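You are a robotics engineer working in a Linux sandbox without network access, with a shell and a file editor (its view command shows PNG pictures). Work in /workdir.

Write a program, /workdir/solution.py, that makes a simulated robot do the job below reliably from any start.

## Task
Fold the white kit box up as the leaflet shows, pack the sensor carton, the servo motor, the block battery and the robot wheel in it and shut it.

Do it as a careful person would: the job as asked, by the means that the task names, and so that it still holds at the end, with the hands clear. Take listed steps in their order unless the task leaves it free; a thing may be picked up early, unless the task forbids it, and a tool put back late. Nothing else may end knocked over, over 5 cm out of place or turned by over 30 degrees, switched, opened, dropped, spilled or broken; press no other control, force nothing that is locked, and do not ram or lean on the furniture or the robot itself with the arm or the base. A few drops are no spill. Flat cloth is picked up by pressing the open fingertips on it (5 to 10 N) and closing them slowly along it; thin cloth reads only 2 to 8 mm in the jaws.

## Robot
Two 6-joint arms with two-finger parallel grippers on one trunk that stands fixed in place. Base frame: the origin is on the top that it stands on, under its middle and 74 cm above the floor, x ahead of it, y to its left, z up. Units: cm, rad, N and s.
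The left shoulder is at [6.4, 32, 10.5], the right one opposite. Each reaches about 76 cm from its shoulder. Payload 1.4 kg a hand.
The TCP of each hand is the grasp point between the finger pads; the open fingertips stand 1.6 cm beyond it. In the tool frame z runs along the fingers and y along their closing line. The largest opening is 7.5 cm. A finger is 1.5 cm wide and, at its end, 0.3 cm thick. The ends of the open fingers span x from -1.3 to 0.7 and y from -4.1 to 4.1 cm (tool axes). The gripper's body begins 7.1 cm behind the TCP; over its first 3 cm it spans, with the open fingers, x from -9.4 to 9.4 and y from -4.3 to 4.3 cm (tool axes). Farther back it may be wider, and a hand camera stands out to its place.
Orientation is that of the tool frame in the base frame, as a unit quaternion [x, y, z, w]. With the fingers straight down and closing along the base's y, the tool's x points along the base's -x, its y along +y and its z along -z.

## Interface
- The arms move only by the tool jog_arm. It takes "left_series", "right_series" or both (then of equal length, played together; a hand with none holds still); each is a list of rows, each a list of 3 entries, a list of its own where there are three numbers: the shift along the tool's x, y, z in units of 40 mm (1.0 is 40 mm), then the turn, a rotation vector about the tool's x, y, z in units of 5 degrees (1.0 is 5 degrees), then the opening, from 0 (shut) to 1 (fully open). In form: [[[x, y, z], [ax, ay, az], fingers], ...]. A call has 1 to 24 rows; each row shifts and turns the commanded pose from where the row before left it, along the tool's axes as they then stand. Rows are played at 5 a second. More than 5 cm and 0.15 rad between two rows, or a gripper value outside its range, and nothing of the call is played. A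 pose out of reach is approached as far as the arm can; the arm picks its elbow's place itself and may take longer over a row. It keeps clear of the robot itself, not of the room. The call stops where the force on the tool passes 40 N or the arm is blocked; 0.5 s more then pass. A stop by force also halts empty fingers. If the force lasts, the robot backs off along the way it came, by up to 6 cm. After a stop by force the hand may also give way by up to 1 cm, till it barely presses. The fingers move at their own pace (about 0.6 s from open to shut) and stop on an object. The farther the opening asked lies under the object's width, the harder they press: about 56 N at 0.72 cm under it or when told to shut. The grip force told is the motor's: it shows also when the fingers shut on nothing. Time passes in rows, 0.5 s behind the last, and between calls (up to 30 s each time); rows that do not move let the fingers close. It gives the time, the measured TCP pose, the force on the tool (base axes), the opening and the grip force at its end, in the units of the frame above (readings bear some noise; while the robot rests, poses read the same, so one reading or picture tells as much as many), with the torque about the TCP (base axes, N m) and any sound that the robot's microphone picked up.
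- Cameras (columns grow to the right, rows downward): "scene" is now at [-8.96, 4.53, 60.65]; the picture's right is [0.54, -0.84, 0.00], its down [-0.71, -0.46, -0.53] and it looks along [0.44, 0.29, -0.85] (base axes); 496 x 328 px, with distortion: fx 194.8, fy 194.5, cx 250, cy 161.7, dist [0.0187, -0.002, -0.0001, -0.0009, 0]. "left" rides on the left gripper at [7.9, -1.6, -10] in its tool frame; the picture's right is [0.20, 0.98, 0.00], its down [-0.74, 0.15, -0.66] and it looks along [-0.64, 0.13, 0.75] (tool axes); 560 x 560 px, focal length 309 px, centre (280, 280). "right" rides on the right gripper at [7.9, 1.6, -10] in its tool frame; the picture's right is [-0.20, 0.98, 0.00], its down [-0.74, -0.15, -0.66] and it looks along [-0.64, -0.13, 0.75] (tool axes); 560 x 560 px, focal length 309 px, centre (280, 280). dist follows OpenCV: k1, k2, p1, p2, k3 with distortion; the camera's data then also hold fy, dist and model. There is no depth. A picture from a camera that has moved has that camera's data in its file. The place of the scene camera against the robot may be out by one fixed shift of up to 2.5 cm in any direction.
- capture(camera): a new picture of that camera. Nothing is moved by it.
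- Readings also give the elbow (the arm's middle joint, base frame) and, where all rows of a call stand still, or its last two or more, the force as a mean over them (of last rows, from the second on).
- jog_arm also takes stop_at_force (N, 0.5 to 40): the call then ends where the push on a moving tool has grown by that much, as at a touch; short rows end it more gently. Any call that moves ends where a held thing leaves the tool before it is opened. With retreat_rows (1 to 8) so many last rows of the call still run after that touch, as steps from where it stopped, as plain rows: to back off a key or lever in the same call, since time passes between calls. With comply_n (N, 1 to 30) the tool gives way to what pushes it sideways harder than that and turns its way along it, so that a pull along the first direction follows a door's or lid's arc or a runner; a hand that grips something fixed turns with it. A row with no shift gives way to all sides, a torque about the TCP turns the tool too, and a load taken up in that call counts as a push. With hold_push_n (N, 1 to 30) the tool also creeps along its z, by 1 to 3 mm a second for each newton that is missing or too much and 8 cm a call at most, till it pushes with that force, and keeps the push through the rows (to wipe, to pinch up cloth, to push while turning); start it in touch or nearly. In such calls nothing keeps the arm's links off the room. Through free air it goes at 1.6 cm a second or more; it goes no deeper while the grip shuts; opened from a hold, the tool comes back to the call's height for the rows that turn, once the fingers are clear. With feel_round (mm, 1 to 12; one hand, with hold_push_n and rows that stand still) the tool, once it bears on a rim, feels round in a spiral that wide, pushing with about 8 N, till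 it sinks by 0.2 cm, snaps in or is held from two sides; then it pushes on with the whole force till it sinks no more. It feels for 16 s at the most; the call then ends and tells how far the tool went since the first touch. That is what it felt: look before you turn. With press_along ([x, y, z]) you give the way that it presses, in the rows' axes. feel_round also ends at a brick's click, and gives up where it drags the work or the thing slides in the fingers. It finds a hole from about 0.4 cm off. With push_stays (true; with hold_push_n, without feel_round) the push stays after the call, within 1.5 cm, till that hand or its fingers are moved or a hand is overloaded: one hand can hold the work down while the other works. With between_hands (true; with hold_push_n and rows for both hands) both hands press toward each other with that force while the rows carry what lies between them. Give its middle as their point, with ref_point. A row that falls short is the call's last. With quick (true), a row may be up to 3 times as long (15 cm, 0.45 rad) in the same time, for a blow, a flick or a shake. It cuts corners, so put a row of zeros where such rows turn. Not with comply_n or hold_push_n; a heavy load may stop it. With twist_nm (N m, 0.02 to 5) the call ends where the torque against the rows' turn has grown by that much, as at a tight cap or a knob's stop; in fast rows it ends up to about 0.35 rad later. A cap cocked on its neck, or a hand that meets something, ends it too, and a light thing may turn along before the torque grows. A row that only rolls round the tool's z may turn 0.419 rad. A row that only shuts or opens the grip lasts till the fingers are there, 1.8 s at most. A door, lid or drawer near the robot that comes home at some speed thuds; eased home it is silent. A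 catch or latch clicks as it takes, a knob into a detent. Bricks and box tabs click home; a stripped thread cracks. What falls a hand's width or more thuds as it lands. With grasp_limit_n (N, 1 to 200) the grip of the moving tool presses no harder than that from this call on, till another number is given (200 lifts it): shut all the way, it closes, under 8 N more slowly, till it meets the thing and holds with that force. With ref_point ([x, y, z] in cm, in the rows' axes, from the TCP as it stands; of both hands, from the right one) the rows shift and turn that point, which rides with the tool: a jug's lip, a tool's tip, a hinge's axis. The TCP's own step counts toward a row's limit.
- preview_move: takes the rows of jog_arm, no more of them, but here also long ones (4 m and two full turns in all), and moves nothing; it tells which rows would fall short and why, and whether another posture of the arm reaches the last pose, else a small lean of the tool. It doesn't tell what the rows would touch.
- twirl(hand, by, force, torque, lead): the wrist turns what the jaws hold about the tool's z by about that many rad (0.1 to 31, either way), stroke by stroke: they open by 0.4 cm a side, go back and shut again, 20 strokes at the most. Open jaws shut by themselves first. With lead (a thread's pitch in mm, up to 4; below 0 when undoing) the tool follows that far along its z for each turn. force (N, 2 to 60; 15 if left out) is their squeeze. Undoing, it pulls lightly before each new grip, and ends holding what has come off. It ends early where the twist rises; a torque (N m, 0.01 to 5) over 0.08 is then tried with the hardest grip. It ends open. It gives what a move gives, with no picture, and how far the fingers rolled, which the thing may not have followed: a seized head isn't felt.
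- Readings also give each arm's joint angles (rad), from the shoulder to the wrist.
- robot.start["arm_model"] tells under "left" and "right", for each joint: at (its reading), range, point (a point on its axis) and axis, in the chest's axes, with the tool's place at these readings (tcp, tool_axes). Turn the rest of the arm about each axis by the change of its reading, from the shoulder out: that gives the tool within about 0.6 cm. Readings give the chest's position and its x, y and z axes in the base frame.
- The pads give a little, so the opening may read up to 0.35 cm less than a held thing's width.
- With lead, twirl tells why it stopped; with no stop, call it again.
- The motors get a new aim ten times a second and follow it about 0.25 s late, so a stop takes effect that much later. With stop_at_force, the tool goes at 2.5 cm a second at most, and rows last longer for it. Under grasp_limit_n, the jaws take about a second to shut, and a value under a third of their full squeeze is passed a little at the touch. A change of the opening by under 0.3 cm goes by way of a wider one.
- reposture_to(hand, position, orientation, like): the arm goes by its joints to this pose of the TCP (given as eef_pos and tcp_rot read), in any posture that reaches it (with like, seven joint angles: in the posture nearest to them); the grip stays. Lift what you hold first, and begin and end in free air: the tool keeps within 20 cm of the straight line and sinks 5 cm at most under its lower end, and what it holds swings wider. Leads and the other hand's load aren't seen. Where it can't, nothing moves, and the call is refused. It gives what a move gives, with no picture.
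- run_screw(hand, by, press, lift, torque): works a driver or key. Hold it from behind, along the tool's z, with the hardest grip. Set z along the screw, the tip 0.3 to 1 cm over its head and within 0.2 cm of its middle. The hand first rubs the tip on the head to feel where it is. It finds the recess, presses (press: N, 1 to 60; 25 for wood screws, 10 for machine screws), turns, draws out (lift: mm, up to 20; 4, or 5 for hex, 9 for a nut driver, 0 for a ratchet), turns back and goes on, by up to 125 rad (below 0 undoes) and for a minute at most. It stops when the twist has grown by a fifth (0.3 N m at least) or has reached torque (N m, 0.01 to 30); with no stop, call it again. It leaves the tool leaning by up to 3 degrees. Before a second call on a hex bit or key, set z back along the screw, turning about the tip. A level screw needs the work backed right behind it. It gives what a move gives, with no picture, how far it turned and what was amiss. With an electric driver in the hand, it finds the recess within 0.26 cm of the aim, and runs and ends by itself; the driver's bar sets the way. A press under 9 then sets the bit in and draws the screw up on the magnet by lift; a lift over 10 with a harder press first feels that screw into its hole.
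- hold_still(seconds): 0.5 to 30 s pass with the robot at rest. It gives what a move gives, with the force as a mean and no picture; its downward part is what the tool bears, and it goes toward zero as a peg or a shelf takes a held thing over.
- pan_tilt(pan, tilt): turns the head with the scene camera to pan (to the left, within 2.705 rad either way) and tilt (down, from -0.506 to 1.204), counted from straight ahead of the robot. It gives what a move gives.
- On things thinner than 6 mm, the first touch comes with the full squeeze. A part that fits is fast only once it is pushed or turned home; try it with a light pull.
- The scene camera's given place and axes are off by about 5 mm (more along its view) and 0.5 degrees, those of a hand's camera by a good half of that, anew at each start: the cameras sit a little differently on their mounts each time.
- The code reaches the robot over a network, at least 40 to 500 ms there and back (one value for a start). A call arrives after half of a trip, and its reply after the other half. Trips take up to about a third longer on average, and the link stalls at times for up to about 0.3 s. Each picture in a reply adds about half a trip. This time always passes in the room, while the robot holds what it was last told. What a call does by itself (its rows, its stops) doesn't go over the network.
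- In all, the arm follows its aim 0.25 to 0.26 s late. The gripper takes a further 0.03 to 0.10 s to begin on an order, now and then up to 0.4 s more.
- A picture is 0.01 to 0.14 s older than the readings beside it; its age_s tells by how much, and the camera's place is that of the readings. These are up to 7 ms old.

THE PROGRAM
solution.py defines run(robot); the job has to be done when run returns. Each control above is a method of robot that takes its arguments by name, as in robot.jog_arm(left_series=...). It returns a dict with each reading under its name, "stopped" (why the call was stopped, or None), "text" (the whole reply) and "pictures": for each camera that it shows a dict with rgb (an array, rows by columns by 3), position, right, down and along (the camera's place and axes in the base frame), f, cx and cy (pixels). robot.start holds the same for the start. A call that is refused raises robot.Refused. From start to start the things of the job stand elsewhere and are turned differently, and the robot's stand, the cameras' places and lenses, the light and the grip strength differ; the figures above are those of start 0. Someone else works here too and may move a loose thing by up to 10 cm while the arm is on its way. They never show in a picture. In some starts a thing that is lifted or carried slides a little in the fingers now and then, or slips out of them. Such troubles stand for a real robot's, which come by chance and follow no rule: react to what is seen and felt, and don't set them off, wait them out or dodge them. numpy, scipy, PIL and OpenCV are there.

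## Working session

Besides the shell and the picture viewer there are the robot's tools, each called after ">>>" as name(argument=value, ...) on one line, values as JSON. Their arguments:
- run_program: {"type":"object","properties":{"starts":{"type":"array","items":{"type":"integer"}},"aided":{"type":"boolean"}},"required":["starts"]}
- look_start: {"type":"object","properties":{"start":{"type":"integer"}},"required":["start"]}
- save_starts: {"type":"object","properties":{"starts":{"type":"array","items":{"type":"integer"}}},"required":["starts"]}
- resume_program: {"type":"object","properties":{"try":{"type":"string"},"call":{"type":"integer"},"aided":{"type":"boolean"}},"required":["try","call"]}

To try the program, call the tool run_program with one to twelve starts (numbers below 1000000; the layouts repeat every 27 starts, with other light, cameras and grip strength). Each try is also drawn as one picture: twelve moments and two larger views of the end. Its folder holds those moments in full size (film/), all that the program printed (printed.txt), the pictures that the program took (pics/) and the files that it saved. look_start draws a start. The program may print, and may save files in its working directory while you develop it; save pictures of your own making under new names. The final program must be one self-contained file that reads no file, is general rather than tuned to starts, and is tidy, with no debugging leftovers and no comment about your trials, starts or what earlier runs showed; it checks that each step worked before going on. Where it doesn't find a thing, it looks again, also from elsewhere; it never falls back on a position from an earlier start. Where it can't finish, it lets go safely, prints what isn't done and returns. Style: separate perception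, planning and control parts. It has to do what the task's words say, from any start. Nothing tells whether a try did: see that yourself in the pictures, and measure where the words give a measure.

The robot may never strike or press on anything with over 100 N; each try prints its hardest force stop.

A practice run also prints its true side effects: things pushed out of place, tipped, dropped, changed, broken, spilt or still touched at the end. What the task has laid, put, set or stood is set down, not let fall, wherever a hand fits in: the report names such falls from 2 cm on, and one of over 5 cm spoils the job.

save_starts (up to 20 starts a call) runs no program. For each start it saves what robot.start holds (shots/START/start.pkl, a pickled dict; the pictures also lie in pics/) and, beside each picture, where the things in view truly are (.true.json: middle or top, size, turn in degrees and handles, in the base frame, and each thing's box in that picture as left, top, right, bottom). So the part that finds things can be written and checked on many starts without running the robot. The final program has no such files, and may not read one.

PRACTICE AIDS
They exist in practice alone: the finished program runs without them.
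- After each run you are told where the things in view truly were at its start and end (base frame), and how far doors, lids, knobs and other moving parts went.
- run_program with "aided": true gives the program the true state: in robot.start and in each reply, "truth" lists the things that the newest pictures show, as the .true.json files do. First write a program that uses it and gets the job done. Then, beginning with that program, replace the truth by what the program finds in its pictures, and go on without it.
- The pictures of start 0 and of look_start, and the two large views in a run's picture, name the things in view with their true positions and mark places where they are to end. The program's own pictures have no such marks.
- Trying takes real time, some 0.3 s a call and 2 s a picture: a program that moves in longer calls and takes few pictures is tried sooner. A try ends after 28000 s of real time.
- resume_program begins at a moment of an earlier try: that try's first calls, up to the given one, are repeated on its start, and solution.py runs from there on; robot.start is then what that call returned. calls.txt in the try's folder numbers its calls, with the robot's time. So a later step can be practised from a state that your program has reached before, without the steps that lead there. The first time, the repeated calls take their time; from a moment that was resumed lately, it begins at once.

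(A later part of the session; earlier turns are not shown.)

```bash
cd /workdir; sed -n 36,68p src/d_control.py; cat tools/ed.py; cat tools/lib.py; cat mk.sh; cat runs/040_start12/out.txt | tail -40
```

```text
        weights = 1 / (JOINT_LAG * JOINT_STIFFNESS)
        torques = (self.aim[hand] - self.joints(hand)) * JOINT_STIFFNESS
        return np.linalg.lstsq(J.T * weights[:, None], torques * weights, rcond=None)[0]

    def lag_and_give(self, hand, stop):
        """How far the hand is short of a stop, and how far the stop's force deflects it."""
        (p, R), J = self.pose(hand), jacobian(hand, self.joints(hand), stop.place)[:3]
        return stop.place - p - R @ stop.point, J @ (J.T @ stop.force / 100 / JOINT_STIFFNESS)

    def aims_for(self, hand, stops):
        aims = []
        for stop in stops:
            q = within_limits(hand, self.estimate.joints_for(hand, stop.tcp, stop.axes))
            self.lead[hand] = np.clip(self.lead[hand] + 3 * (q - self.goal[hand]), -JOINT_LAG, JOINT_LAG)
            self.goal[hand] = q
            load = jacobian(hand, q, stop.place)[:3].T @ stop.force / 100
            aims.append((q + self.lead[hand] + load / JOINT_STIFFNESS, stop.opening))
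        return aims

    def follow(self, paths, grip_limit=None):
        """Plays a path of stops, five a second, for one hand or for both together."""
        self.play({hand: self.aims_for(hand, stops) for hand, stops in paths.items()}, grip_limit)

    def travel(self, hand, waypoints, opening):
        """Goes through free air by way of these joint angles."""
        self.lead[hand] = np.clip(3 * (waypoints[-1] - ([self.goal[hand]] + waypoints)[-2]), -JOINT_LAG, JOINT_LAG)
        self.goal[hand] = waypoints[-1]
        self.play({hand: [(q, opening) for q in waypoints[:-1] + [waypoints[-1] + self.lead[hand]]]})

    def settle(self, hand, tolerance=0.12):
        """Works off what the joints' friction has left between the hand and its last stop."""
        for _ in range(3):
            error = self.goal[hand] - self.joints(hand)
def sub(path, old, new, count=1):
    s = open(path).read(); assert old in s, (path, old[:60]); open(path, 'w').write(s.replace(old, new, count))
def cut(path, start, end, new):
    s = open(path).read(); a = s.index(start); b = s.index(end, a) if end else len(s); open(path, 'w').write(s[:a] + new + s[b:])
import os; os.environ["OMP_NUM_THREADS"]=os.environ["OPENBLAS_NUM_THREADS"]="1"
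import glob,pickle
_src=''.join(open(f).read() for f in sorted(glob.glob('/workdir/src/[a-e]_*.py'))+['/workdir/dev/harness.py']); open('/tmp/libsrc.py','w').write(_src)
exec(compile(_src,'/tmp/libsrc.py','exec'))
def load(run):
    d=glob.glob('/workdir/runs/%s'%run)[0]; return pickle.load(open(d+'/log.pkl','rb')),pickle.load(open(d+'/states.pkl','rb'))
def estimate_at(states,call):
    E=Estimate(); c=[l for l in states['looks'] if l[0]>=call] or states['looks'][-1:]; vars(E).update(pickle.loads(c[0][2])); return E
def show(log,states,calls):
    for i in calls:
        n,k,r=log[i]
        if 'time' not in r: print(i,n,k); continue
        E=estimate_at(states,i); o=''
        for h in HANDS:
            if h+'_series' not in k and n=='jog_arm' and not r['stopped']: continue
            q=inverse(h,np.array(r[h+'_eef_pos']),Rotation.from_quat(r[h+'_tcp_rot']).as_matrix())[0]; p,R=E.true_pose(h,q)
            o+=' %s n%d tip%s F%s w%.2f g%.0f'%(h[0],len(k.get(h+'_series',[])),((p+R@fingertip(0,0)-E.origin)@E.heading).round(2),(np.array(r[h+'_ft_force'])@E.heading).round(0),r[h+'_gripper_width'],r[h+'_gripper_force'])
        print(i,n[:3],'t%.1f'%r['time'],o,r.get('heard') or '',(r['stopped'] or '')[:200])
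#!/bin/bash
cat src/[a-e]_*.py dev/harness.py "$@" > solution.py; python3 -m py_compile solution.py
bent    t685 [5.7 1.6 1.9] F[ 0.  0. -1.] w2.24 FW=89 WT=48 S+=87 fe+=90 S-=87 IW=110
shut    t687 [6.3 1.7 1.8] F[-1.  0.  3.] w0.83 FW=91 WT=58 IW=122
  look r True (306, 331) WT42~7(34) IW63~7(72)
left    t699 [ 4.8 -4.7 13.4] F[-0.  0. -0.] w0.01 FW=52 WT=34 S+=83 fe+=88 S-=85 IW=72 box [28.7, -18.3, 0.2] 49.0 t0
== FrontRoll front wall t699 
  look r True (107, 123) IW69~5(72)
ready   t718 [1.3 r 1 2 20 -15] hold [-4.  0.] lean 30  box [28.7, -18.3, 0.1] 49.0 t0
bent    t723 [5.8 1.8 1.9] F[-0. -0. -1.] w2.22 FW=89 WT=48 S+=87 fe+=90 S-=87 IW=110
shut    t725 [6.4 1.8 1.9] F[-1. -0.  3.] w0.81 FW=91 WT=57 IW=122
  look r True (179, 200) WT44~7(33) IW61~7(72)
left    t736 [ 7.  -4.5 11.9] F[-0. -0.  1.] w0.01 FW=52 WT=33 S+=83 fe+=88 S-=85 IW=72 box [28.8, -18.5, 0.2] 49.0 t0
== FrontRoll front wall t736 
  look r True (109, 120) WT36~4(33) IW68~4(72)
ready   t754 [1.2 r 1 2 20 -15] hold [-4.  0.] lean 30  box [28.8, -18.5, 0.1] 49.0 t0
bent    t760 [5.8 1.6 1.8] F[-0.  0. -1.] w2.19 FW=89 WT=48 S+=87 fe+=90 S-=87 IW=110
shut    t761 [6.3 1.6 1.8] F[-1. -0.  3.] w0.80 FW=91 WT=57 IW=122
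  look r True (206, 238) WT44~6(34) IW62~6(72)
left    t773 [ 9.1 -4.4 12.7] F[-1. -0.  1.] w0.00 FW=52 WT=34 S+=83 fe+=88 S-=85 IW=72 box [29.0, -18.7, 0.2] 49.0 t0
== FrontRoll front wall t773 
  look r True (109, 122) IW69~4(72)
ready   t792 [1.1 r 1 2 20 -15] hold [-4.  0.] lean 30  box [29.0, -18.7, 0.1] 49.0 t0
bent    t797 [5.8 1.7 1.8] F[-0. -0. -0.] w2.50 FW=89 WT=47 S+=87 fe+=90 S-=87 IW=109
shut    t799 [6.4 1.8 1.8] F[-1. -0.  3.] w0.84 FW=91 WT=58 IW=122
  look r True (222, 252) WT41~8(34) IW65~8(72)
left    t810 [ 8.4 -5.7 16.8] F[-0. -1.  5.] w0.00 FW=52 WT=34 S+=83 fe+=88 S-=85 IW=72 box [29.1, -18.8, 0.2] 49.0 t0
== FrontRoll front wall t810 
  look r True (107, 120) IW69~5(72)
ready   t828 [1.0 r 1 2 20 -15] hold [-4.  0.] lean 30  box [29.1, -18.8, 0.1] 49.0 t0
bent    t834 [5.8 1.8 1.7] F[-1. -0.  1.] w2.09 FW=89 WT=48 S+=87 fe+=90 S-=87 IW=112
shut    t836 [6.4 1.8 1.7] F[-1. -0.  4.] w0.81 WT=58 IW=122 box [29.1, -18.8, 0.2] 49.0 t0
  look r True (173, 181) WT40~7(34) IW66~7(72)
left    t848 [ 8.1 -8.8  9.6] F[-0. -1.  1.] w0.00 FW=52 WT=34 S+=83 fe+=88 S-=85 IW=72 box [29.2, -18.9, 0.2] 48.0 t0
== FrontRoll front wall t848 
  look r True (109, 119) WT37~5(34) IW69~4(72)
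ready   t865 [1.0 r 1 2 20 -15] hold [-4.  0.] lean 30  box [29.2, -18.9, 0.1] 48.0 t0
bent    t870 [5.7 1.8 1.9] F[ 0. -0. -1.] w2.22 FW=89 WT=47 S+=88 fe+=90 S-=88 IW=110
shut    t872 [6.3 1.9 1.8] F[-1. -0.  3.] w0.83 FW=91 WT=58 IW=121
  look r True (215, 233) WT41~8(33) IW64~8(73)
left    t884 [ 8.4 -5.7 14.1] F[ 0. -0.  2.] w0.00 FW=52 WT=33 S+=83 fe+=88 S-=85 IW=73 box [29.3, -19.1, 0.2] 48.0 t0
STOP Failed('the front wall does not stay folded') [('main', 2102), ('fold_stage', 1905)]
```

```bash
cd /workdir; ls runs | tail -30; grep -h -A14 "FrontRoll" runs/038_start*/out.txt | cut -c1-200 | head -90
```

```text
025_start6
026_start6
027_start6
028_start6
029_start6
030_start6
031_start6
032_start6
033_start6
034_start6
035_start6
036_start6
037_start6
038_start114
038_start33
038_start6
038_start60
038_start87
039_start12
039_start22
039_start23
039_start33
039_start4
039_start5
039_start6
040_start12
040_start22
040_start23
040_start5
040_start6grep: runs/038_start*/out.txt: No such file or directory
```

```bash
cd /workdir; ls runs/038_start6; for s in 6 33 60 87 114; do echo "--- $s"; grep -A22 "== FrontRoll" runs/038_start$s/printed.txt | cut -c1-170 | head -24; done 2>&1 | head -90
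```

```text
calls.txt
film
film.png
log.pkl
pics
printed.txt
solution.py
states.pkl
--- 6
--- 33
--- 60
--- 87
--- 114
```

```bash
cd /workdir; grep -A8 "== EdgeLift" runs/040_start22/out.txt | cut -c1-190 | head -70; diff <(sed -n '/^class EdgeLift/,/^class Overbend/p' /tmp/src_ctx8/c_shapes.py) <(sed -n '/^class EdgeLift/,/^class Overbend/p' src/c_shapes.py); grep -A14 "def lift_edge" /tmp/src_ctx8/e_job.py
```

```text
== EdgeLift ('side', 1) t74  box [23.5, -18.4, 0.2] 90.0 t0
ready   t81 [1.5 r 1 0 0] 
touch   t86 [-0.1  9.4 -0.1] F[  0.  -3. -22.] w6.54 [-0.1 12.6 -0.3] [-0.1  6.1  0. ] g12  box [23.5, -18.3, 0.2] 90.0 t0
lifted  t90 [-0.4  8.8  1.3] F[  1.  -6. -18.] w5.52 [-0.5 11.3  2.5] [-0.4  6.4  0. ] g8 S+=39 box [23.5, -18.4, 0.2] 90.0 t0
left    t96 [7.7 6.3 8.8] F[-0. -1.  1.] w0.01 S+=14 box [23.5, -18.6, 0.2] 90.0 t0
== Overbend ('side', 1) t96 
ready   t110 [2.6 l 0 28 0] hold [ 2. -5.] lean 15 
steer 4/18 1.0 [-0.  -0.1 -0. ] t114 [-0.7 11.6  2. ] F[-1. -7. -1.] w0.02 S+=36 box [23.5, -18.6, 0.2] 91.0 t0
steer 8/18 1.0 [-0.  -0.2 -0.1] t115 [-0.6  9.3  3.8] F[-0. -4. -1.] w0.02 S+=72 box [23.5, -18.7, 0.2] 91.0 t0
--
== EdgeLift ('side', -1) t147 
ready   t157 [1.0 r -1 -5 3.5] 
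touch   t162 [ 3.5 -9.6 -0. ] F[ -0.   3. -27.] w6.62 [ 3.6 -6.3  0.1] [  3.5 -12.9  -0.1] g7  box [23.5, -19.0, 0.2] 90.0 t0
lifted  t166 [ 3.7 -8.4  1.3] F[  1.   3. -20.] w5.14 [ 3.7 -6.1  0.2] [  3.7 -10.8   2.4] g0 
left    t171 [  8.1 -11.2   9.2] F[0. 1. 3.] w0.00 
== EdgeLift ('side', -1) t171 
ready   t177 [1.0 r -1 -5 3.5] 
touch   t182 [ 3.5 -9.6 -0.1] F[ -0.   3. -29.] w6.62 [ 3.5 -6.3  0.1] [  3.4 -12.9  -0.2] g8  box [23.6, -19.3, 0.2] 90.0 t0
lifted  t186 [ 3.6 -8.5  1.2] F[  1.   3. -22.] w5.13 [ 3.6 -6.2  0.1] [  3.7 -10.8   2.4] g0 
  look r True (243, 258) S-3~2(0)
left    t191 [ 3.8 -7.9 10.7] F[-1.  1.  3.] w0.00 
== EdgeLift ('side', -1) t191 
ready   t199 [1.0 r -1 -5 3.5] 
touch   t204 [ 3.8 -9.6 -0.1] F[ -1.   3. -28.] w6.75 [ 3.8 -6.2  0.1] [  3.7 -13.   -0.2] g7  box [23.7, -19.5, 0.2] 89.0 t0
lifted  t208 [ 3.9 -8.4  1.2] F[  1.   3. -20.] w5.15 [ 3.9 -6.1  0.1] [  3.9 -10.7   2.3] g0 
left    t213 [ 1.6 -6.6 10.9] F[1. 1. 5.] w0.01 
== EdgeLift ('side', -1) t213 
ready   t219 [1.0 r -1 -5 3.5] 
touch   t224 [ 3.7 -9.7 -0.2] F[ -0.   3. -29.] w6.50 [ 3.7 -6.4 -0. ] [  3.6 -12.9  -0.3] g9  box [23.7, -19.8, 0.2] 89.0 t0
lifted  t229 [ 4.  -9.2  1.4] F[  1.   5. -21.] w5.46 [ 4.  -6.8  0.1] [  4.  -11.6   2.6] g0 S-=9
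left    t234 [ 8.  -9.2  9.9] F[-0.  1.  2.] w0.00  box [23.7, -19.7, 0.2] 89.0 t0
== EdgeLift ('side', -1) t234 
ready   t242 [1.0 r -1 -5 3.5] 
touch   t247 [ 3.7 -9.5 -0.1] F[ -0.   3. -27.] w6.59 [ 3.8 -6.2  0. ] [  3.7 -12.8  -0.2] g7  box [23.7, -20.0, 0.2] 89.0 t0
lifted  t250 [ 3.8 -9.2  1.2] F[  1.   3. -20.] w5.66 [ 3.8 -6.6  0.1] [  3.7 -11.9   2.2] g10 S-=41
left    t255 [  9.5 -10.3  10.6] F[-1.  1.  2.] w0.00 S-=16
== Overbend ('side', -1) t255 
  ! left hand out of reach, approached as far as the arm can row 2 (row 2: the arm would meet the other arm; short by 0.6 cm and 0.0 rad)
BLOCKED the left hand does not reach there t266 
== Overbend ('side', -1) t268 
7c7,9
<     PRESS, SPAN = 32, 6.9
---
>     FIRST_PRESS, PUSH, SPAN = 18, 5, 6.9
>     EFFORTS = (25, 18), (27, 20), (26, 14), (28, 24)  # the press and the squeeze, try after try
>     press = EFFORTS[0][0]
9a12,15
>     @staticmethod
>     def due(angles, name, tries):
>         return sum(angles[hinge] for hinge in FRONT_PARTS) < 9 if name == 'inner wall' else angles[name] < 11
> 
11c17
<         super().__init__(angles)
---
>         super().__init__(angles, name)
14c20,21
<         self.start, self.end = sum(angles[hinge] for hinge in self.hinges), 32 + 11 * len(self.hinges)
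---
>         self.start, self.end = max(sum(angles[hinge] for hinge in self.hinges), 0), 43 if name in WALLS else 53
>         self.outcome = {hinge: (0.4 * self.end / len(self.hinges), 9) for hinge in self.hinges}
31c38
<                         fingertip(-finger, opening) + between_tips, -press * Z - 3 * shut * self.out)
---
>                         fingertip(-finger, opening) + between_tips, -press * Z - self.PUSH * shut * self.out)
39,43c46,51
<         pinned, gripping = stop(seated, FULL_OPENING, self.PRESS - 2, 0.15), stop(seated, spans[0], self.PRESS, 0.15, True)
<         braced = [pinned.but(force=pinned.force - push * self.out) for push in (0.7, 1.4, 2.1, 2.7)]
<         return [[ready.shifted(6 * Z), ready.shifted(0.6 * Z)], through([ready.shifted(0.6 * Z), ready, pinned]) + braced, [gripping],
<                 [stop(tilt, span, self.PRESS, 0, True) for tilt, span in zip(tilts[1:], spans[1:])],
<                 [stop(tilts[-1], spans[-1] + more, press) for more, press in ((0.3, 25), (0.7, 18), (1.1, 10), (1.1, 4))] +
---
>         pinned = stop(seated, FULL_OPENING, self.FIRST_PRESS, 0.15)
>         gripping = [stop(seated, spans[0], press, 0.15, True) for press in np.linspace(self.FIRST_PRESS, self.press, 3)]
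>         braced = [pinned.but(force=pinned.force - push * self.out) for push in np.arange(1, self.PUSH + 0.1, 0.8)]
>         return [[ready.shifted(6 * Z), ready.shifted(0.6 * Z)], through([ready.shifted(0.6 * Z), ready, pinned]) + braced, gripping[:1], gripping[1:],
>                 gripping[-1:] + [stop(tilt, span, self.press, 0, True) for tilt, span in zip(tilts[1:], spans[1:])],
>                 [stop(tilts[-1], spans[-1] + more, press) for more, press in ((0.3, 20), (0.7, 15), (1.1, 9), (1.1, 4))] +
    def lift_edge(self, name):
        task = EdgeLift(self.angles, name)
        hand, (down, touch, lift, leave) = self.begin(task)
        self.follow(hand, down)
        self.follow(hand, touch, 20)
        self.note('touch', hand)
        self.follow(hand, lift)
        self.note('lifted', hand)
        self.end(hand, leave, {hinge: (13 / len(task.hinges), 8) for hinge in task.hinges})

    def overbend(self, name, end, hold_on, seconds):
        hand, (arc, leave) = self.begin(Overbend(self.angles, name, end, hold_on))
        self.follow(hand, arc)
        self.note('bent', hand)
        if seconds:
```

```bash
cd /workdir; sed -n '/^class EdgeLift/,/^class Overbend/p' runs/038_start6/solution.py; grep -A12 "def lift_edge" runs/038_start6/solution.py; wc -l runs/038_start*/printed.txt; tail -40 runs/038_start6/printed.txt | cut -c1-170
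```

```text
class EdgeLift(Task):
    """One finger pins the card short of a crease while the other lifts the edge beyond it by friction.

    The squeeze that lifts is bounded by the friction of the pinning finger, which therefore presses hard.
    """

    PRESS, PUSH, SPAN = 25, 5, 6.9
    touching, least_worth = 0, 0

    def __init__(self, angles, name):
        super().__init__(angles)
        crease, self.out, self.length = LEAVES[name]
        self.hinges = ('wall top', name) if name == 'inner wall' else (name,)
        self.start, self.end = sum(angles[hinge] for hinge in self.hinges), 32 + 11 * len(self.hinges)
        self.inset = self.SPAN - self.length
        self.anchor = self.near = np.array([*crease, CARD]) - self.inset * self.out
        self.backed, self.still = [self.anchor + self.SPAN * self.out], {**angles, **{hinge: 0 for hinge in self.hinges}}
        free = 3.5 if name in WALLS or name == 'flap' else 1.6
        self.options = [(abs(sway) / 12 + abs(along) / 30, (finger, sway, along))
                        for finger in (1, -1) for sway in (0, -5, 5, -10, 10) for along in (0, -free, free)]

    def edge(self, angle):
        a = np.radians(angle)
        return np.array([self.inset + self.length * np.cos(a), self.length * np.sin(a)]) + CARD / 2 * np.array([np.sin(a), -1 - np.cos(a)])

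    def legs(self, finger, sway, along):
        def stop(tilt, opening, press=0.0, share=0.0, shut=False):
            axes = turn(self.out, np.radians(sway)) @ frame(self.out * np.sin(tilt) - Z * np.cos(tilt), self.out * finger)
            between_tips = finger * opening * share * Y
            return Stop(self.anchor + along * np.cross(Z, self.out) + axes @ between_tips, axes, spans[-1] - 1.2 if shut else min(opening, FULL_OPENING),
                        fingertip(-finger, opening) + between_tips, -press * Z - self.PUSH * shut * self.out)

        flat = np.arctan2(-CARD, self.edge(self.start)[0])
        bite = self.edge(self.start) @ [-np.sin(flat), np.cos(flat)]
        edges = [self.edge(angle) for angle in np.arange(self.start, self.end + 1, 3)]
        tilts = [np.arctan2(e[1], e[0]) - np.arcsin(bite / np.linalg.norm(e)) for e in edges]
        spans = [e @ [np.cos(tilt), np.sin(tilt)] for e, tilt in zip(edges, tilts)]
        ready, seated, free = stop(flat, FULL_OPENING), flat - 0.012, stop(tilts[-1], FULL_OPENING)
        pinned, gripping = stop(seated, FULL_OPENING, self.PRESS, 0.15), stop(seated, spans[0], self.PRESS, 0.15, True)
        braced = [pinned.but(force=pinned.force - push * self.out) for push in np.arange(1, self.PUSH + 0.1, 0.8)]
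        return [[ready.shifted(6 * Z), ready.shifted(0.6 * Z)], through([ready.shifted(0.6 * Z), ready, pinned]) + braced, [gripping],
                [stop(tilt, span, self.PRESS, 0, True) for tilt, span in zip(tilts[1:], spans[1:])],
                [stop(tilts[-1], spans[-1] + more, press) for more, press in ((0.3, 20), (0.7, 15), (1.1, 9), (1.1, 4))] +
                [free.shifted(0.3 * Z), free.shifted(4 * Z)]]


class Overbend(Task):
    def lift_edge(self, name):
        task = EdgeLift(self.angles, name)
        hand, (down, touch, lift, leave) = self.begin(task)
        self.follow(hand, down)
        self.follow(hand, touch, 20)
        self.note('touch', hand)
        self.follow(hand, lift)
        self.note('lifted', hand)
        self.end(hand, leave, {hinge: (13 / len(task.hinges), 8) for hinge in task.hinges})

    def overbend(self, name, end, hold_on, seconds):
        hand, (arc, leave) = self.begin(Overbend(self.angles, name, end, hold_on))
        self.follow(hand, arc)
--
def lift_edge(d,name):
    EdgeLift.PRESS,EdgeLift.PUSH=[(22,5),(25,5),(25,7),(28,4),(22,7)][d.rng.integers(5)]; print('  press',EdgeLift.PRESS,EdgeLift.PUSH)
    try: Job.lift_edge(d,name)
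    finally: EdgeLift.PRESS,EdgeLift.PUSH=25,5
Dev.lift_edge=lift_edge; Dev.rng=np.random.default_rng()
def main(d):
    import os; print(os.getcwd(), os.cpu_count())
    for h in HANDS: d.park(h)
    for h in HANDS: d.calibrate(h,5); d.park(h)
    d.mark('cal')
    for g in GROUPS: group(d,g)
  198 runs/038_start114/printed.txt
  184 runs/038_start33/printed.txt
  193 runs/038_start6/printed.txt
  194 runs/038_start60/printed.txt
  180 runs/038_start87/printed.txt
  949 total
    self.arms.follow({hand: self.on_box(stops)}, grip_limit)
    ~~~~~~~~~~~~~~~~^^^^^^^^^^^^^^^^^^^^^^^^^^^^^^^^^^^^^^^^
  File "solution.py", line 1361, in follow
    self.play({hand: self.aims_for(hand, stops) for hand, stops in paths.items()}, grip_limit)
    ~~~~~~~~~^^^^^^^^^^^^^^^^^^^^^^^^^^^^^^^^^^^^^^^^^^^^^^^^^^^^^^^^^^^^^^^^^^^^^^^^^^^^^^^^^
  File "solution.py", line 1411, in play
    raise Blocked(trouble)
<run_path>.Blocked: left hand out of reach, approached as far as the arm can

During handling of the above exception, another exception occurred:

Traceback (most recent call last):
  File "solution.py", line 1761, in run
    try: main(Dev(rec))
         ~~~~^^^^^^^^^^
  File "solution.py", line 1870, in main
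    for g in GROUPS: group(d,g)
                     ~~~~~^^^^^
  File "solution.py", line 1813, in group
    d.make_room(T); do(d,steps.pop(0))
                    ~~^^^^^^^^^^^^^^^^
  File "solution.py", line 1802, in do
    print('BLOCKED',str(e)[:70]); hand=d.choice[1]; h=d.here(hand); h=h.but(opening=max(h.opening,2) if k!='lift' else 7.5); d.follow(hand,[h,h,h.shifted(2*Z),h.shifted(5
                                                                                                                             ~~~~~~~~^^^^^^^^^^^^^^^^^^^^^^^^^^^^^^^^^^^^^
  File "solution.py", line 1721, in follow
    if not self.STEP or len(stops) < 14 or grip_limit: return Job.follow(self, hand, stops, grip_limit)
                                                              ~~~~~~~~~~^^^^^^^^^^^^^^^^^^^^^^^^^^^^^^^
  File "solution.py", line 1481, in follow
    self.arms.follow({hand: self.on_box(stops)}, grip_limit)
    ~~~~~~~~~~~~~~~~^^^^^^^^^^^^^^^^^^^^^^^^^^^^^^^^^^^^^^^^
  File "solution.py", line 1361, in follow
    self.play({hand: self.aims_for(hand, stops) for hand, stops in paths.items()}, grip_limit)
    ~~~~~~~~~^^^^^^^^^^^^^^^^^^^^^^^^^^^^^^^^^^^^^^^^^^^^^^^^^^^^^^^^^^^^^^^^^^^^^^^^^^^^^^^^^
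  File "solution.py", line 1411, in play
    raise Blocked(trouble)
<run_path>.Blocked: left hand out of reach, approached as far as the arm can
```

```bash
cd /workdir; for f in runs/038_start*/printed.txt; do echo $f; grep -E "^(  press|touch|lifted|BLOCKED)" $f | cut -c1-135 | sed -E 's/box \[.*//' | paste -sd' ' | sed 's/  press/\n press/g' | cut -c1-260; done
```

```text
runs/038_start114/printed.txt

 press 22 7 touch   t62 [-0.   9.3 -0.1] F[  0.  -5. -20.] w6.68 [-0.  12.6 -0.3] [-0.   5.9  0.1] g16   lifted  t65 [-0.   8.6  1.2] F[  0.  -7. -16.] w5.35 [-0.1 11.   2.4] [-0.   6.2  0.1] g0 S+=13  
 press 25 5 touch   t128 [ 0.1 -9.6  0. ] F[ -0.   3. -27.] w6.80 [ 0.1 -6.2  0.1] [  0.1 -13.   -0.1] g16   lifted  t132 [ 0.1 -9.1  1.6] F[  0.   4. -21.] w5.77 [ 0.1 -6.5  0.3] [  0.1 -11.7   2.9] g10 S-=41  
 press 25 7 touch   t229 [13.   1.7  0. ] F[ -5.  -0. -27.] w6.62 [16.3  1.7 -0.1] [9.7 1.7 0.1] g15   lifted  t233 [12.4  1.6  1.7] F[ -8.   1. -21.] w5.25 [14.5  1.6  3.3] [10.3  1.5  0.2] g8 WT=9 IW=42  BLOCKED stopped in row 2 (right hand): the arm was blo
 press 25 5 touch   t612 [-18.8   7.8  -0.4] F[ -0.  -3. -24.] w7.07 [-18.8  11.3  -0.6] [-18.8   4.3  -0.3] g17   lifted  t616 [-18.8   7.4   0.9] F[ -0.  -3. -21.] w6.17 [-18.8  10.3   2. ] [-18.7   4.6  -0.2] g10 W+=44 
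 press 22 5 touch   t725 [-18.8  -8.3  -0.3] F[  0.   4. -21.] w6.53 [-18.8  -5.   -0.1] [-18.8 -11.5  -0.4] g7   lifted  t728 [-18.8  -7.9   0.8] F[  0.   4. -17.] w5.29 [-18.7  -5.4  -0.1] [-18.8 -10.3   1.8] g5 W-=36 BLOCKED stopped in row 3 (right hand): t
runs/038_start33/printed.txt

 press 28 4 touch   t68 [ 0.2  9.5 -0.1] F[  0.  -2. -25.] w6.77 [ 0.2 12.8 -0.3] [0.2 6.1 0. ] g16   lifted  t72 [0.1 8.9 1.4] F[  0.  -4. -21.] w5.98 [ 0.1 11.6  2.7] [0.2 6.2 0. ] g11 S+=42 
 press 22 5 touch   t140 [ 0.3 -9.5  0. ] F[ -0.   4. -24.] w6.68 [ 0.3 -6.2  0.2] [  0.3 -12.9  -0.1] g17   lifted  t144 [ 0.3 -9.   1.4] F[  0.   4. -18.] w5.45 [ 0.3 -6.5  0.2] [  0.2 -11.4   2.7] g0 S-=14  
 press 25 5 touch   t245 [13.   1.8 -0.1] F[ -3.  -0. -26.] w6.90 [16.5  1.8 -0.2] [9.6 1.8 0. ] g16   lifted  t249 [12.3  1.5  1.9] F[ -5.   1. -22.] w5.39 [14.5  1.5  3.5] [10.1  1.5  0.3] g10 WT=8 IW=45  BLOCKED stopped in row 2 (right hand): the arm was bl
 press 25 7 touch   t677 [-18.7   7.7  -0.4] F[ -0.  -5. -25.] w7.11 [-18.7  11.3  -0.5] [-18.7   4.2  -0.2] g18   lifted  t681 [-18.6   7.2   1. ] F[  0.  -5. -22.] w6.27 [-18.7  10.2   2.1] [-18.6   4.3  -0.1] g11 W+=44 
 press 22 7 BLOCKED stopped in row 3 (right hand): the force on the tool passed its limit  
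 press 25 5 BLOCKED left hand out of reach, approached as far as the arm can 
 press 25 7 BLOCKED stopped in row 10 (left hand): the arm was blocked (hand on something  
 press 25 5 BLOCKED stopped in row 1 (left hand): the force on the tool passed its limit a
runs/038_start6/printed.txt

 press 25 7 touch   t63 [-0.1  9.3 -0. ] F[  1.  -5. -23.] w7.05 [-0.1 12.9 -0.2] [-0.1  5.8  0.1] g18   BLOCKED stopped in row 14 (right hand): the force on the tool passed its limit 
 press 28 4 BLOCKED stopped in row 1 (right hand): the force on the tool passed its limit  
 press 25 5 BLOCKED stopped in row 1 (right hand): the force on the tool passed its limit  
 press 22 7 touch   t151 [ 0.7 -9.4 -0.1] F[ -0.   5. -24.] w6.70 [ 0.8 -6.1  0.1] [  0.7 -12.8  -0.2] g13   lifted  t155 [ 0.8 -8.8  1.5] F[ -0.   6. -19.] w5.89 [ 0.8 -6.2  0.2] [  0.8 -11.5   2.9] g10 S-=41 
 press 22 5 touch   t248 [13.1  1.2  0.2] F[ -4.  -0. -25.] w6.34 [16.3  1.1  0.2] [9.9 1.3 0.3] g16  lifted  t252 [11.9  1.3  1.8] F[ -4.   1. -19.] w4.91 [13.9  1.3  3.1] [9.9 1.2 0.4] g0  
 press 25 5 touch   t270 [12.7  1.2 -0.1] F[ -3.   0. -26.] w7.29 [16.4  1.1 -0.3] [9.1 1.2 0. ] g16  lifted  t275 [12.3  0.9  1.8] F[ -5.   1. -23.] w5.06 [14.3  0.9  3.3] [10.3  0.8  0.3] g10 WT=3 IW=50  BLOCKED stopped in row 3 (right hand): the force on th
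runs/038_start60/printed.txt

 press 22 5 touch   t68 [ 0.   9.4 -0. ] F[  0.  -4. -20.] w6.71 [ 0.  12.7 -0.2] [0.  6.  0.1] g16   lifted  t72 [0.  8.9 1.4] F[  0.  -5. -16.] w5.34 [ 0.  11.3  2.5] [0.1 6.5 0.2] g0 S+=12  
 press 22 7 touch   t141 [ 0.  -9.5  0.1] F[ -0.   6. -25.] w6.58 [ 0.  -6.3  0.2] [  0.  -12.8  -0.1] g16   lifted  t144 [ 0.1 -8.9  1.4] F[  0.   6. -18.] w5.21 [ 0.1 -6.5  0.2] [  0.  -11.2   2.6] g0 S-=14  
 press 25 5 touch   t248 [13.1  1.8 -0.1] F[ -3.   0. -26.] w7.01 [16.6  1.8 -0.2] [9.6 1.9 0.1] g16   lifted  t252 [12.6  1.6  1.8] F[ -6.   1. -21.] w5.15 [14.6  1.6  3.3] [10.5  1.5  0.3] g8 WT=9 IW=42  BLOCKED stopped in row 2 (right hand): the arm was blo
 press 25 7 touch   t666 [-18.8   8.   -0.4] F[ -0.  -5. -25.] w6.88 [-18.8  11.4  -0.5] [-18.8   4.5  -0.2] g17   lifted  t670 [-18.5   7.5   1.1] F[  0.  -5. -21.] w6.20 [-18.6  10.4   2.2] [-18.5   4.6   0. ] g10 W+=40 
 press 25 5 BLOCKED stopped in row 1 (left hand): the force on the tool passed its limit a 
 press 25 5 BLOCKED stopped in row 1 (left hand): the force on the tool passed its limit a 
 press 28 4 touch   t775 [-18.7  -8.2  -0.4] F[ -0.   2. -26.] w6.60 [-18.7  -4.9  -0.2] [-18.7 -11.5  -0.6] g17   lifted  t779 [-18.7  -7.9   0.8] F[  0.   3. -22.] w5.49 [-18.7  -5.4  -0.3] [-18.7 -10.4   1.8] g10 W-=41 BLOCKED stopped in row 3 (right hand):
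runs/038_start87/printed.txt

 press 25 5 touch   t62 [ 0.1  9.4 -0.1] F[  0.  -3. -22.] w6.67 [ 0.1 12.8 -0.3] [0.1 6.1 0.1] g17   lifted  t66 [0.1 9.1 1.4] F[  0.  -6. -18.] w5.67 [ 0.1 11.6  2.7] [0.1 6.5 0.1] g10 S+=40  
 press 28 4 touch   t129 [-0.1 -9.6 -0.3] F[ -0.   2. -28.] w6.69 [-0.1 -6.2 -0.2] [ -0.1 -12.9  -0.4] g16   lifted  t133 [-0.  -9.1  1.4] F[  1.   2. -23.] w5.71 [ 0.  -6.6  0.1] [ -0.  -11.6   2.7] g9 S-=41 
 press 22 5 touch   t228 [13.1  1.7  0. ] F[ -4.  -0. -24.] w7.02 [16.6  1.6 -0.1] [9.6 1.7 0.2] g16   lifted  t233 [12.6  1.6  1.8] F[ -6.   1. -18.] w5.00 [14.6  1.6  3.3] [10.6  1.5  0.3] g8 WT=8 IW=39  BLOCKED stopped in row 2 (right hand): the arm was blo
 press 25 7 BLOCKED stopped in row 1 (left hand): the force on the tool passed its limit a 
 press 22 5 touch   t634 [-18.4   7.7  -0.2] F[ -0.  -3. -22.] w7.01 [-18.3  11.2  -0.4] [-18.4   4.2  -0.1] g16   lifted  t638 [-18.3   7.5   1.1] F[ -0.  -3. -19.] w5.91 [-18.3  10.3   2.1] [-18.3   4.7   0. ] g10 W+=40
```

```bash
cd /workdir; for f in runs/040_start*/out.txt; do echo $f; grep -E "^(== Edge|touch|lifted)" $f | cut -c1-135 | sed -E 's/box \[.*//; s/ t[0-9]+ / /' | paste -sd' ' | sed 's/== EdgeLift/\n/g' | sed -E "s/  +/ /g; s/touch \[[^]]*\]//; s/lifted \[[^]]*\]/ ->/" | cut -c1-200; done
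```

```text
runs/040_start12/out.txt

 ('side', 1)  F[ 0. -3. -23.] w6.35 [ 0.2 12.6 -0.2] [0.4 6.3 0.1] g13  -> F[ 0. -5. -18.] w5.17 [ 0.2 10.7 2.1] [ 0.2 6. -0.1] g0 
 ('side', 1)  F[ 1. -3. -24.] w6.55 [ 0.1 12.7 -0.3] [ 0.2 6.1 -0. ] g11  -> F[ 1. -5. -19.] w5.11 [ 0.1 10.6 2. ] [ 0. 6. -0.1] g0 S+=5 
 ('side', 1)  F[ 1. -3. -23.] w6.44 [ 3.5 12.6 -0.3] [3.5 6.2 0. ] g13  -> F[ 1. -6. -18.] w5.72 [ 3.3 11.5 2.1] [ 3.3 6.3 -0.1] g9 S+=41 
 ('side', -1)  F[ 0. 3. -25.] w6.55 [ 3.4 -6.3 0.1] [ 3.4 -12.8 -0.2] g12  -> F[ 1. 3. -21.] w5.22 [ 3.4 -6.7 0.2] [ 3.4 -11.3 2.6] g0 S-=13 
 inner wall  F[ -3. -0. -26.] w6.49 [16.6 1.6 -0.1] [10.1 1.7 0.1] g11  -> F[ -7. 0. -18.] w5.16 [15.1 1.6 3. ] [10.8 1.5 0.2] g5 WT=15 IW=29
runs/040_start22/out.txt

 ('side', 1)  F[ 0. -3. -22.] w6.54 [-0.1 12.6 -0.3] [-0.1 6.1 0. ] g12  -> F[ 1. -6. -18.] w5.52 [-0.5 11.3 2.5] [-0.4 6.4 0. ] g8 S+=39 
 ('side', -1)  F[ -0. 3. -27.] w6.62 [ 3.6 -6.3 0.1] [ 3.5 -12.9 -0.1] g7  -> F[ 1. 3. -20.] w5.14 [ 3.7 -6.1 0.2] [ 3.7 -10.8 2.4] g0 
 ('side', -1)  F[ -0. 3. -29.] w6.62 [ 3.5 -6.3 0.1] [ 3.4 -12.9 -0.2] g8  -> F[ 1. 3. -22.] w5.13 [ 3.6 -6.2 0.1] [ 3.7 -10.8 2.4] g0 
 ('side', -1)  F[ -1. 3. -28.] w6.75 [ 3.8 -6.2 0.1] [ 3.7 -13. -0.2] g7  -> F[ 1. 3. -20.] w5.15 [ 3.9 -6.1 0.1] [ 3.9 -10.7 2.3] g0 
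 ('side', -1)  F[ -0. 3. -29.] w6.50 [ 3.7 -6.4 -0. ] [ 3.6 -12.9 -0.3] g9  -> F[ 1. 5. -21.] w5.46 [ 4. -6.8 0.1] [ 4. -11.6 2.6] g0 S-=9 
 ('side', -1)  F[ -0. 3. -27.] w6.59 [ 3.8 -6.2 0. ] [ 3.7 -12.8 -0.2] g7  -> F[ 1. 3. -20.] w5.66 [ 3.8 -6.6 0.1] [ 3.7 -11.9 2.2] g10 S-=41
runs/040_start23/out.txt

 ('side', 1)  F[ 0. -3. -22.] w6.53 [ 0.1 12.7 -0.3] [ 0.1 6.1 -0. ] g7  -> F[ 0. -5. -18.] w5.18 [ 0.1 11.1 2.3] [0.1 6.5 0. ] g0 S+=13 
 ('side', -1)  F[ -0. 3. -27.] w6.61 [ 3.5 -6.2 0.1] [ 3.5 -12.8 -0.2] g13  -> F[ 0. 4. -20.] w5.26 [ 3.5 -6.6 0.1] [ 3.5 -11.3 2.5] g0 S-=14 
 inner wall  F[ -3. 0. -22.] w6.60 [ 9.7 -1.5 0.1] [16.3 -1.5 -0.2] g9  -> F[ -6. 0. -17.] w4.90 [ 9.9 -1.7 0. ] [14.1 -1.7 2.7] g0 IW=5 
 inner wall  F[ -3. 0. -24.] w6.39 [ 9.8 -1.5 0. ] [16.1 -1.5 -0.3] g7  -> F[ -6. -0. -19.] w4.84 [ 9.9 -1.7 -0.1] [14.1 -1.8 2.3] g0 
 inner wall  F[ -3. 0. -22.] w6.40 [ 9.8 -1.5 -0.1] [16.1 -1.5 -0.4] g11  -> F[ -7. 0. -16.] w5.22 [10.2 -1.6 -0.1] [14.7 -1.6 2.4] g7 WT=14 IW=31 
runs/040_start5/out.txt

 ('side', 1)  F[ 1. -3. -22.] w6.38 [ 3.9 12.8 -0.1] [4. 6.4 0.1] g8  -> F[ 1. -5. -18.] w5.67 [ 3.9 11.2 2.4] [ 3.8 6. -0. ] g0 
 ('side', 1)  F[ 1. -3. -24.] w6.40 [ 0.2 12.7 -0.3] [ 0.3 6.3 -0. ] g11  -> F[ 1. -5. -19.] w5.12 [ 0.4 10.7 2. ] [ 0.4 6.1 -0.1] g0 S+=8 
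 ('side', 1)  F[ 1. -3. -23.] w6.40 [ 3.6 12.7 -0.3] [3.7 6.3 0. ] g13  -> F[ 1. -4. -19.] w6.05 [ 3.5 11.6 1.8] [ 3.5 5.9 -0.1] g11 S+=39 
 ('side', -1)  F[ 0. 3. -25.] w6.66 [-0. -6.3 0.1] [ -0. -12.9 -0.2] g10  -> F[ 1. 3. -22.] w5.80 [-0.3 -6.3 0.2] [ -0.3 -11.5 2.8] g9 S-=42 
 inner wall  F[ -3. -0. -23.] w6.85 [ 9.6 -1.7 0.1] [16.4 -1.7 -0.2] g7  -> F[ -6. -0. -19.] w5.14 [10.3 -2. 0.1] [14.6 -2. 3. ] g6 WT=10 IW=38 
runs/040_start6/out.txt

 ('side', 1)  F[ 1. -3. -23.] w6.80 [-0.1 12.8 -0.2] [-0. 6. 0.2] g12  -> F[ 0. -4. -20.] w5.68 [-0.1 11.2 2.7] [-0.1 6.1 0.1] g0 S+=15 
 ('side', -1)  F[ -0. 4. -28.] w6.56 [-0.1 -6.5 0.1] [ -0.1 -13. -0.1] g7  -> F[ 1. 4. -21.] w5.44 [ 0. -6.7 0.2] [ -0. -11.5 2.7] g10 S-=39 
 inner wall  F[ -3. 0. -22.] w6.44 [16.1 1.5 -0.5] [ 9.6 1.6 -0.2] g10  -> F[ -6. 1. -18.] w5.32 [14.4 1.5 2.5] [ 9.9 1.3 -0.2] g8 WT=14 IW=29 
 inner wall  F[ -3. 0. -24.] w6.19 [16. 1.6 -0.5] [ 9.8 1.6 -0.2] g12  -> F[ -6. 1. -20.] w5.16 [14.7 1.7 2. ] [10.1 1.5 -0.4] g8 WT=11 IW=37
```

```bash
cd /workdir; cat > /tmp/a.py <<'E'
import sys; sys.path.insert(0,'/workdir/tools')
from lib import *
for run in ('040_start6','040_start5'):
    log,states=load(run)
    for i,(n,k,r) in enumerate(log):
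        if r.get('stopped') and 'left the tool' in r['stopped']:
            print(run,i,r['text'][:700]); show(log,states,range(i-2,i+3)); 
            for h in HANDS:
                if h+'_series' in k: print([round(x[2]*7.5,1) for x in k[h+'_series']])
            break
E
python3 /tmp/a.py; grep -B3 -A30 "== FrontRoll" runs/040_start6/out.txt | head -60 | cut -c1-200
```

```text
040_start6 240 time: 518.4
left_eef_pos: [27.76, -6.95, 3.15]
left_tcp_rot: [0.982, 0.09, 0.043, 0.162]
left_ft_force: [-0.2, 0.2, 0.2]
left_wrist_torque: [-0.03, -0.08, -0.01]
left_gripper_width: 0.02
left_gripper_force: 44.8
left_joint angles: [1.126, 0.326, 0.0, 1.888, 0.588, 1.541, -1.827]
left_elbow: [10.34, 20.39, 35.65]
right_eef_pos: [36.86, -11.1, 3.02]
right_tcp_rot: [-0.479, 0.847, 0.135, 0.187]
right_ft_force: [-1.0, 0.1, 0.4]
right_wrist_torque: [0.04, -0.02, -0.03]
right_gripper_width: 2.24
right_gripper_force: 2.4
right_joint angles: [0.478, 0.211, 0.0, 1.99, 0.564, 1.29, -0.499]
right_elbow: [12.82, -26.49, 36.35]
right joints allow a turn about the tool's z of: [2.618, -1.571]
chest positi
238 jog t509.6  r n1 tip[17.39 -0.35 -0.22] F[-1. -1. -0.] w0.01 g43  
239 jog t515.5  r n24 tip[6.11 0.58 5.98] F[5. 3. 4.] w4.25 g2  
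240 jog t518.4  l n0 tip[-3.83 -0.25  0.4 ] F[-0.  0.  0.] w0.02 g45 r n10 tip[ 5.56 -0.25  1.88] F[-1. -0.  0.] w2.24 g2  stopped in row 10 (right hand): the held thing left the tool; the commanded pose is now the measured one
241 jog t520.8  r n9 tip[ 5.75 -0.37  7.16] F[-0.  0. -1.] w4.74 g0  
242 jog t523.6  l n11 tip[-4.55  0.07  6.19] F[ 0. -0. -2.] w0.02 g45  
[3.9, 3.6, 3.5, 3.5, 3.6, 3.8, 3.5, 3.2, 2.7, 2.2]
040_start5 269 time: 597.9
left_eef_pos: [25.61, -14.57, 3.07]
left_tcp_rot: [0.976, 0.15, 0.055, 0.147]
left_ft_force: [1.0, -1.0, -0.1]
left_wrist_torque: [-0.05, -0.08, 0.02]
left_gripper_width: 0.03
left_gripper_force: 40.3
left_joint angles: [1.269, 0.597, 0.0, 1.482, 0.754, 1.634, -1.58]
left_elbow: [11.16, 13.79, 32.27]
right_eef_pos: [34.04, -20.33, 3.49]
right_tcp_rot: [-0.418, 0.84, 0.217, 0.268]
right_ft_force: [-1.2, 0.1, -0.2]
right_wrist_torque: [0.05, -0.02, 0.02]
right_gripper_width: 2.26
right_gripper_force: 3.5
right_joint angles: [0.094, -0.061, 0.0, 2.328, 0.473, 0.976, -0.705]
right_elbow: [6.52, -29.92, 36.84]
right joints allow a turn about the tool's z of: [2.967, -1.396]
chest posi
267 jog t589.2  r n1 tip[17.63 -0.26 -0.2 ] F[3. 0. 0.] w0.00 g40  
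268 jog t594.7  r n24 tip[6.82 0.84 6.38] F[6. 3. 4.] w4.31 g0  
269 jog t597.9  l n0 tip[-3.8   0.31  0.41] F[ 1. -0. -0.] w0.03 g40 r n11 tip[5.52 0.43 2.64] F[-1. -1. -0.] w2.26 g4  stopped in row 11 (right hand): the held thing left the tool; the commanded pose is now the measured one
270 jog t600.4  r n9 tip[5.68 0.35 7.44] F[-1. -1. -2.] w4.81 g0  
271 jog t603.3  l n11 tip[-4.4   0.8   6.19] F[-1. -1. -3.] w0.03 g40  
[4.2, 3.9, 3.6, 3.5, 3.5, 3.6, 3.8, 3.5, 3.2, 2.7, 2.2]
ready   t476 [1.3 r S- 1 0] 
gripped t484 [-1.  -8.1  2.2] F[-1.  0. -2.] w0.19 S-=89 box [32.1, -7.2, 0.2] 59.0 t0
left    t489 [-7.2 -5.9 10.5] F[-1. -0.  1.] w0.01 S-=84
== FrontRoll front wall t489 
ready   t510 [1.3 r 1 0 20 -30] hold [-4.  0.] lean 15  box [32.1, -7.2, 0.1] 59.0 t0
BLOCKED stopped in row 10 (right hand): the held thing left the tool; the commanded pose t518 FW=90 WT=35 IW=122 S+=87 S-=87 box [32.1, -7.2, 0.2] 59.0 t0
  look r False (69, 309) FW0~0(38) WT1~1(16) IW13~1(66)
== move front wall t525 FW=38 WT=16 IW=66 S+=82 S-=84 box [28.9, -5.9, 0.2] 59.0 t0
goal None 0.0 59 t525 
STOP Failed('there is no place on the table where the hands reach it') [('main', 2102), ('fold_stage', 1910), ('attempt', 1890), ('make_room', 1773)]
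```

```bash
cd /workdir; grep -B3 -A40 "== FrontRoll" runs/040_start23/out.txt | head -50 | cut -c1-200; cat > /tmp/a.py <<'E'
import sys; sys.path.insert(0,'/workdir/tools')
from lib import *
log,states=load('040_start23')
k=[i for i,(n,kk,r) in enumerate(log) if r.get('time',0)>555 and r.get('time',0)<600]
show(log,states,k[:30])
E
python3 /tmp/a.py | cut -c1-170
```

```text
ready   t632 [-0.3 l S+ -1 30] 
gripped t633 [0.8 8.5 2.4] F[ 0. -0.  2.] w0.27 S+=91 box [24.0, -6.3, 0.2] -79.0 t0
slid    t650 [1.9 1.7 9.9] F[-0. -0.  1.] w0.00 S+=84 box [30.2, -3.8, 0.2] 120.0 t0
== FrontRoll front wall t650 
ready   t671 [1.4 l -1 0 28 30] hold [-4.  0.] lean 15  box [30.2, -3.8, 0.1] 120.0 t0
bent    t680 [ 5.6 -0.7  5. ] F[  1.  -6. -14.] w2.19 FW=91 WT=67 S+=86 fe+=102 IW=30 fe-=104
shut    t682 [ 8.  -1.2  5.4] F[-2. -4. -9.] w0.02 FW=70 WT=52 S+=84 fe+=89 IW=14 fe-=89
  look l True (175, 266) FW51~1(70) WT20~8(37) IW36~9(13)
left    t688 [ 9.3  3.7 14.9] F[-1.  2.  1.] w0.00 WT=37
== move front wall t688 
goal None 0.0 59 t688 
STOP Failed('there is no place on the table where the hands reach it') [('main', 2102), ('fold_stage', 1910), ('attempt', 1890), ('make_room', 1773)]
239 jog t555.6  l n12 tip[-19.2  -36.38  19.45] F[ 1.  0. -3.] w0.02 g40  
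240 jog t560.1  r n18 tip[0.94 8.33 7.03] F[ 1.  1. -0.] w3.99 g0  
242 jog t562.4  r n5 tip[1.11 8.28 2.5 ] F[1. 1. 3.] w3.99 g0  
243 jog t563.3  r n1 tip[1.14 8.35 2.27] F[3. 0. 1.] w3.99 g0  
244 jog t564.3  r n1 tip[0.89 8.22 2.37] F[-1. -1. -1.] w3.99 g0  
245 jog t565.2  r n1 tip[0.87 8.2  2.49] F[-1. -1. -1.] w3.99 g0  
246 jog t567.2  r n6 tip[0.95 8.2  2.45] F[-3. -1.  1.] w0.21 g51  
247 hol t571.9  l n0 tip[-19.22 -36.45  19.59] F[ 0.  1. -1.] w0.02 g40 r n0 tip[0.96 8.2  2.45] F[-1. -0.  0.] w0.21 g50  
248 jog t573.6  r n4 tip[1.07 8.25 6.97] F[-1.  1. -3.] w3.51 g0  
249 jog t576.2  r n6 tip[ 0.72  6.17 12.5 ] F[ 2.  2. -1.] w0.00 g39  
251 jog t579.8  r n9 tip[-6.45 28.77 19.33] F[-0.  0. -2.] w0.00 g39  
252 jog t584.9  l n22 tip[-1.12 -8.11  6.85] F[ 0. -2.  0.] w4.01 g0  
254 jog t587.3  l n5 tip[-0.91 -8.22  2.21] F[-1. -1.  2.] w4.01 g0  
255 jog t588.2  l n1 tip[-1.05 -8.41  2.26] F[ 1. -0. -1.] w4.01 g0  
256 jog t589.2  l n1 tip[-0.91 -8.17  2.37] F[ 0. -2. -1.] w4.01 g0  
257 jog t590.2  l n1 tip[-1.04 -8.41  2.26] F[-1.  2.  1.] w4.01 g0  
258 jog t592.2  l n6 tip[-1.05 -8.4   2.29] F[-1.  1.  1.] w0.21 g51  
259 hol t596.9  l n0 tip[-1.06 -8.41  2.28] F[-1.  1.  0.] w0.21 g52 r n0 tip[-6.58 28.79 19.45] F[-2.  0. -1.] w0.00 g40  
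260 jog t598.8  l n4 tip[-1.08 -8.4   6.67] F[ 0. -0. -2.] w3.51 g0  
```

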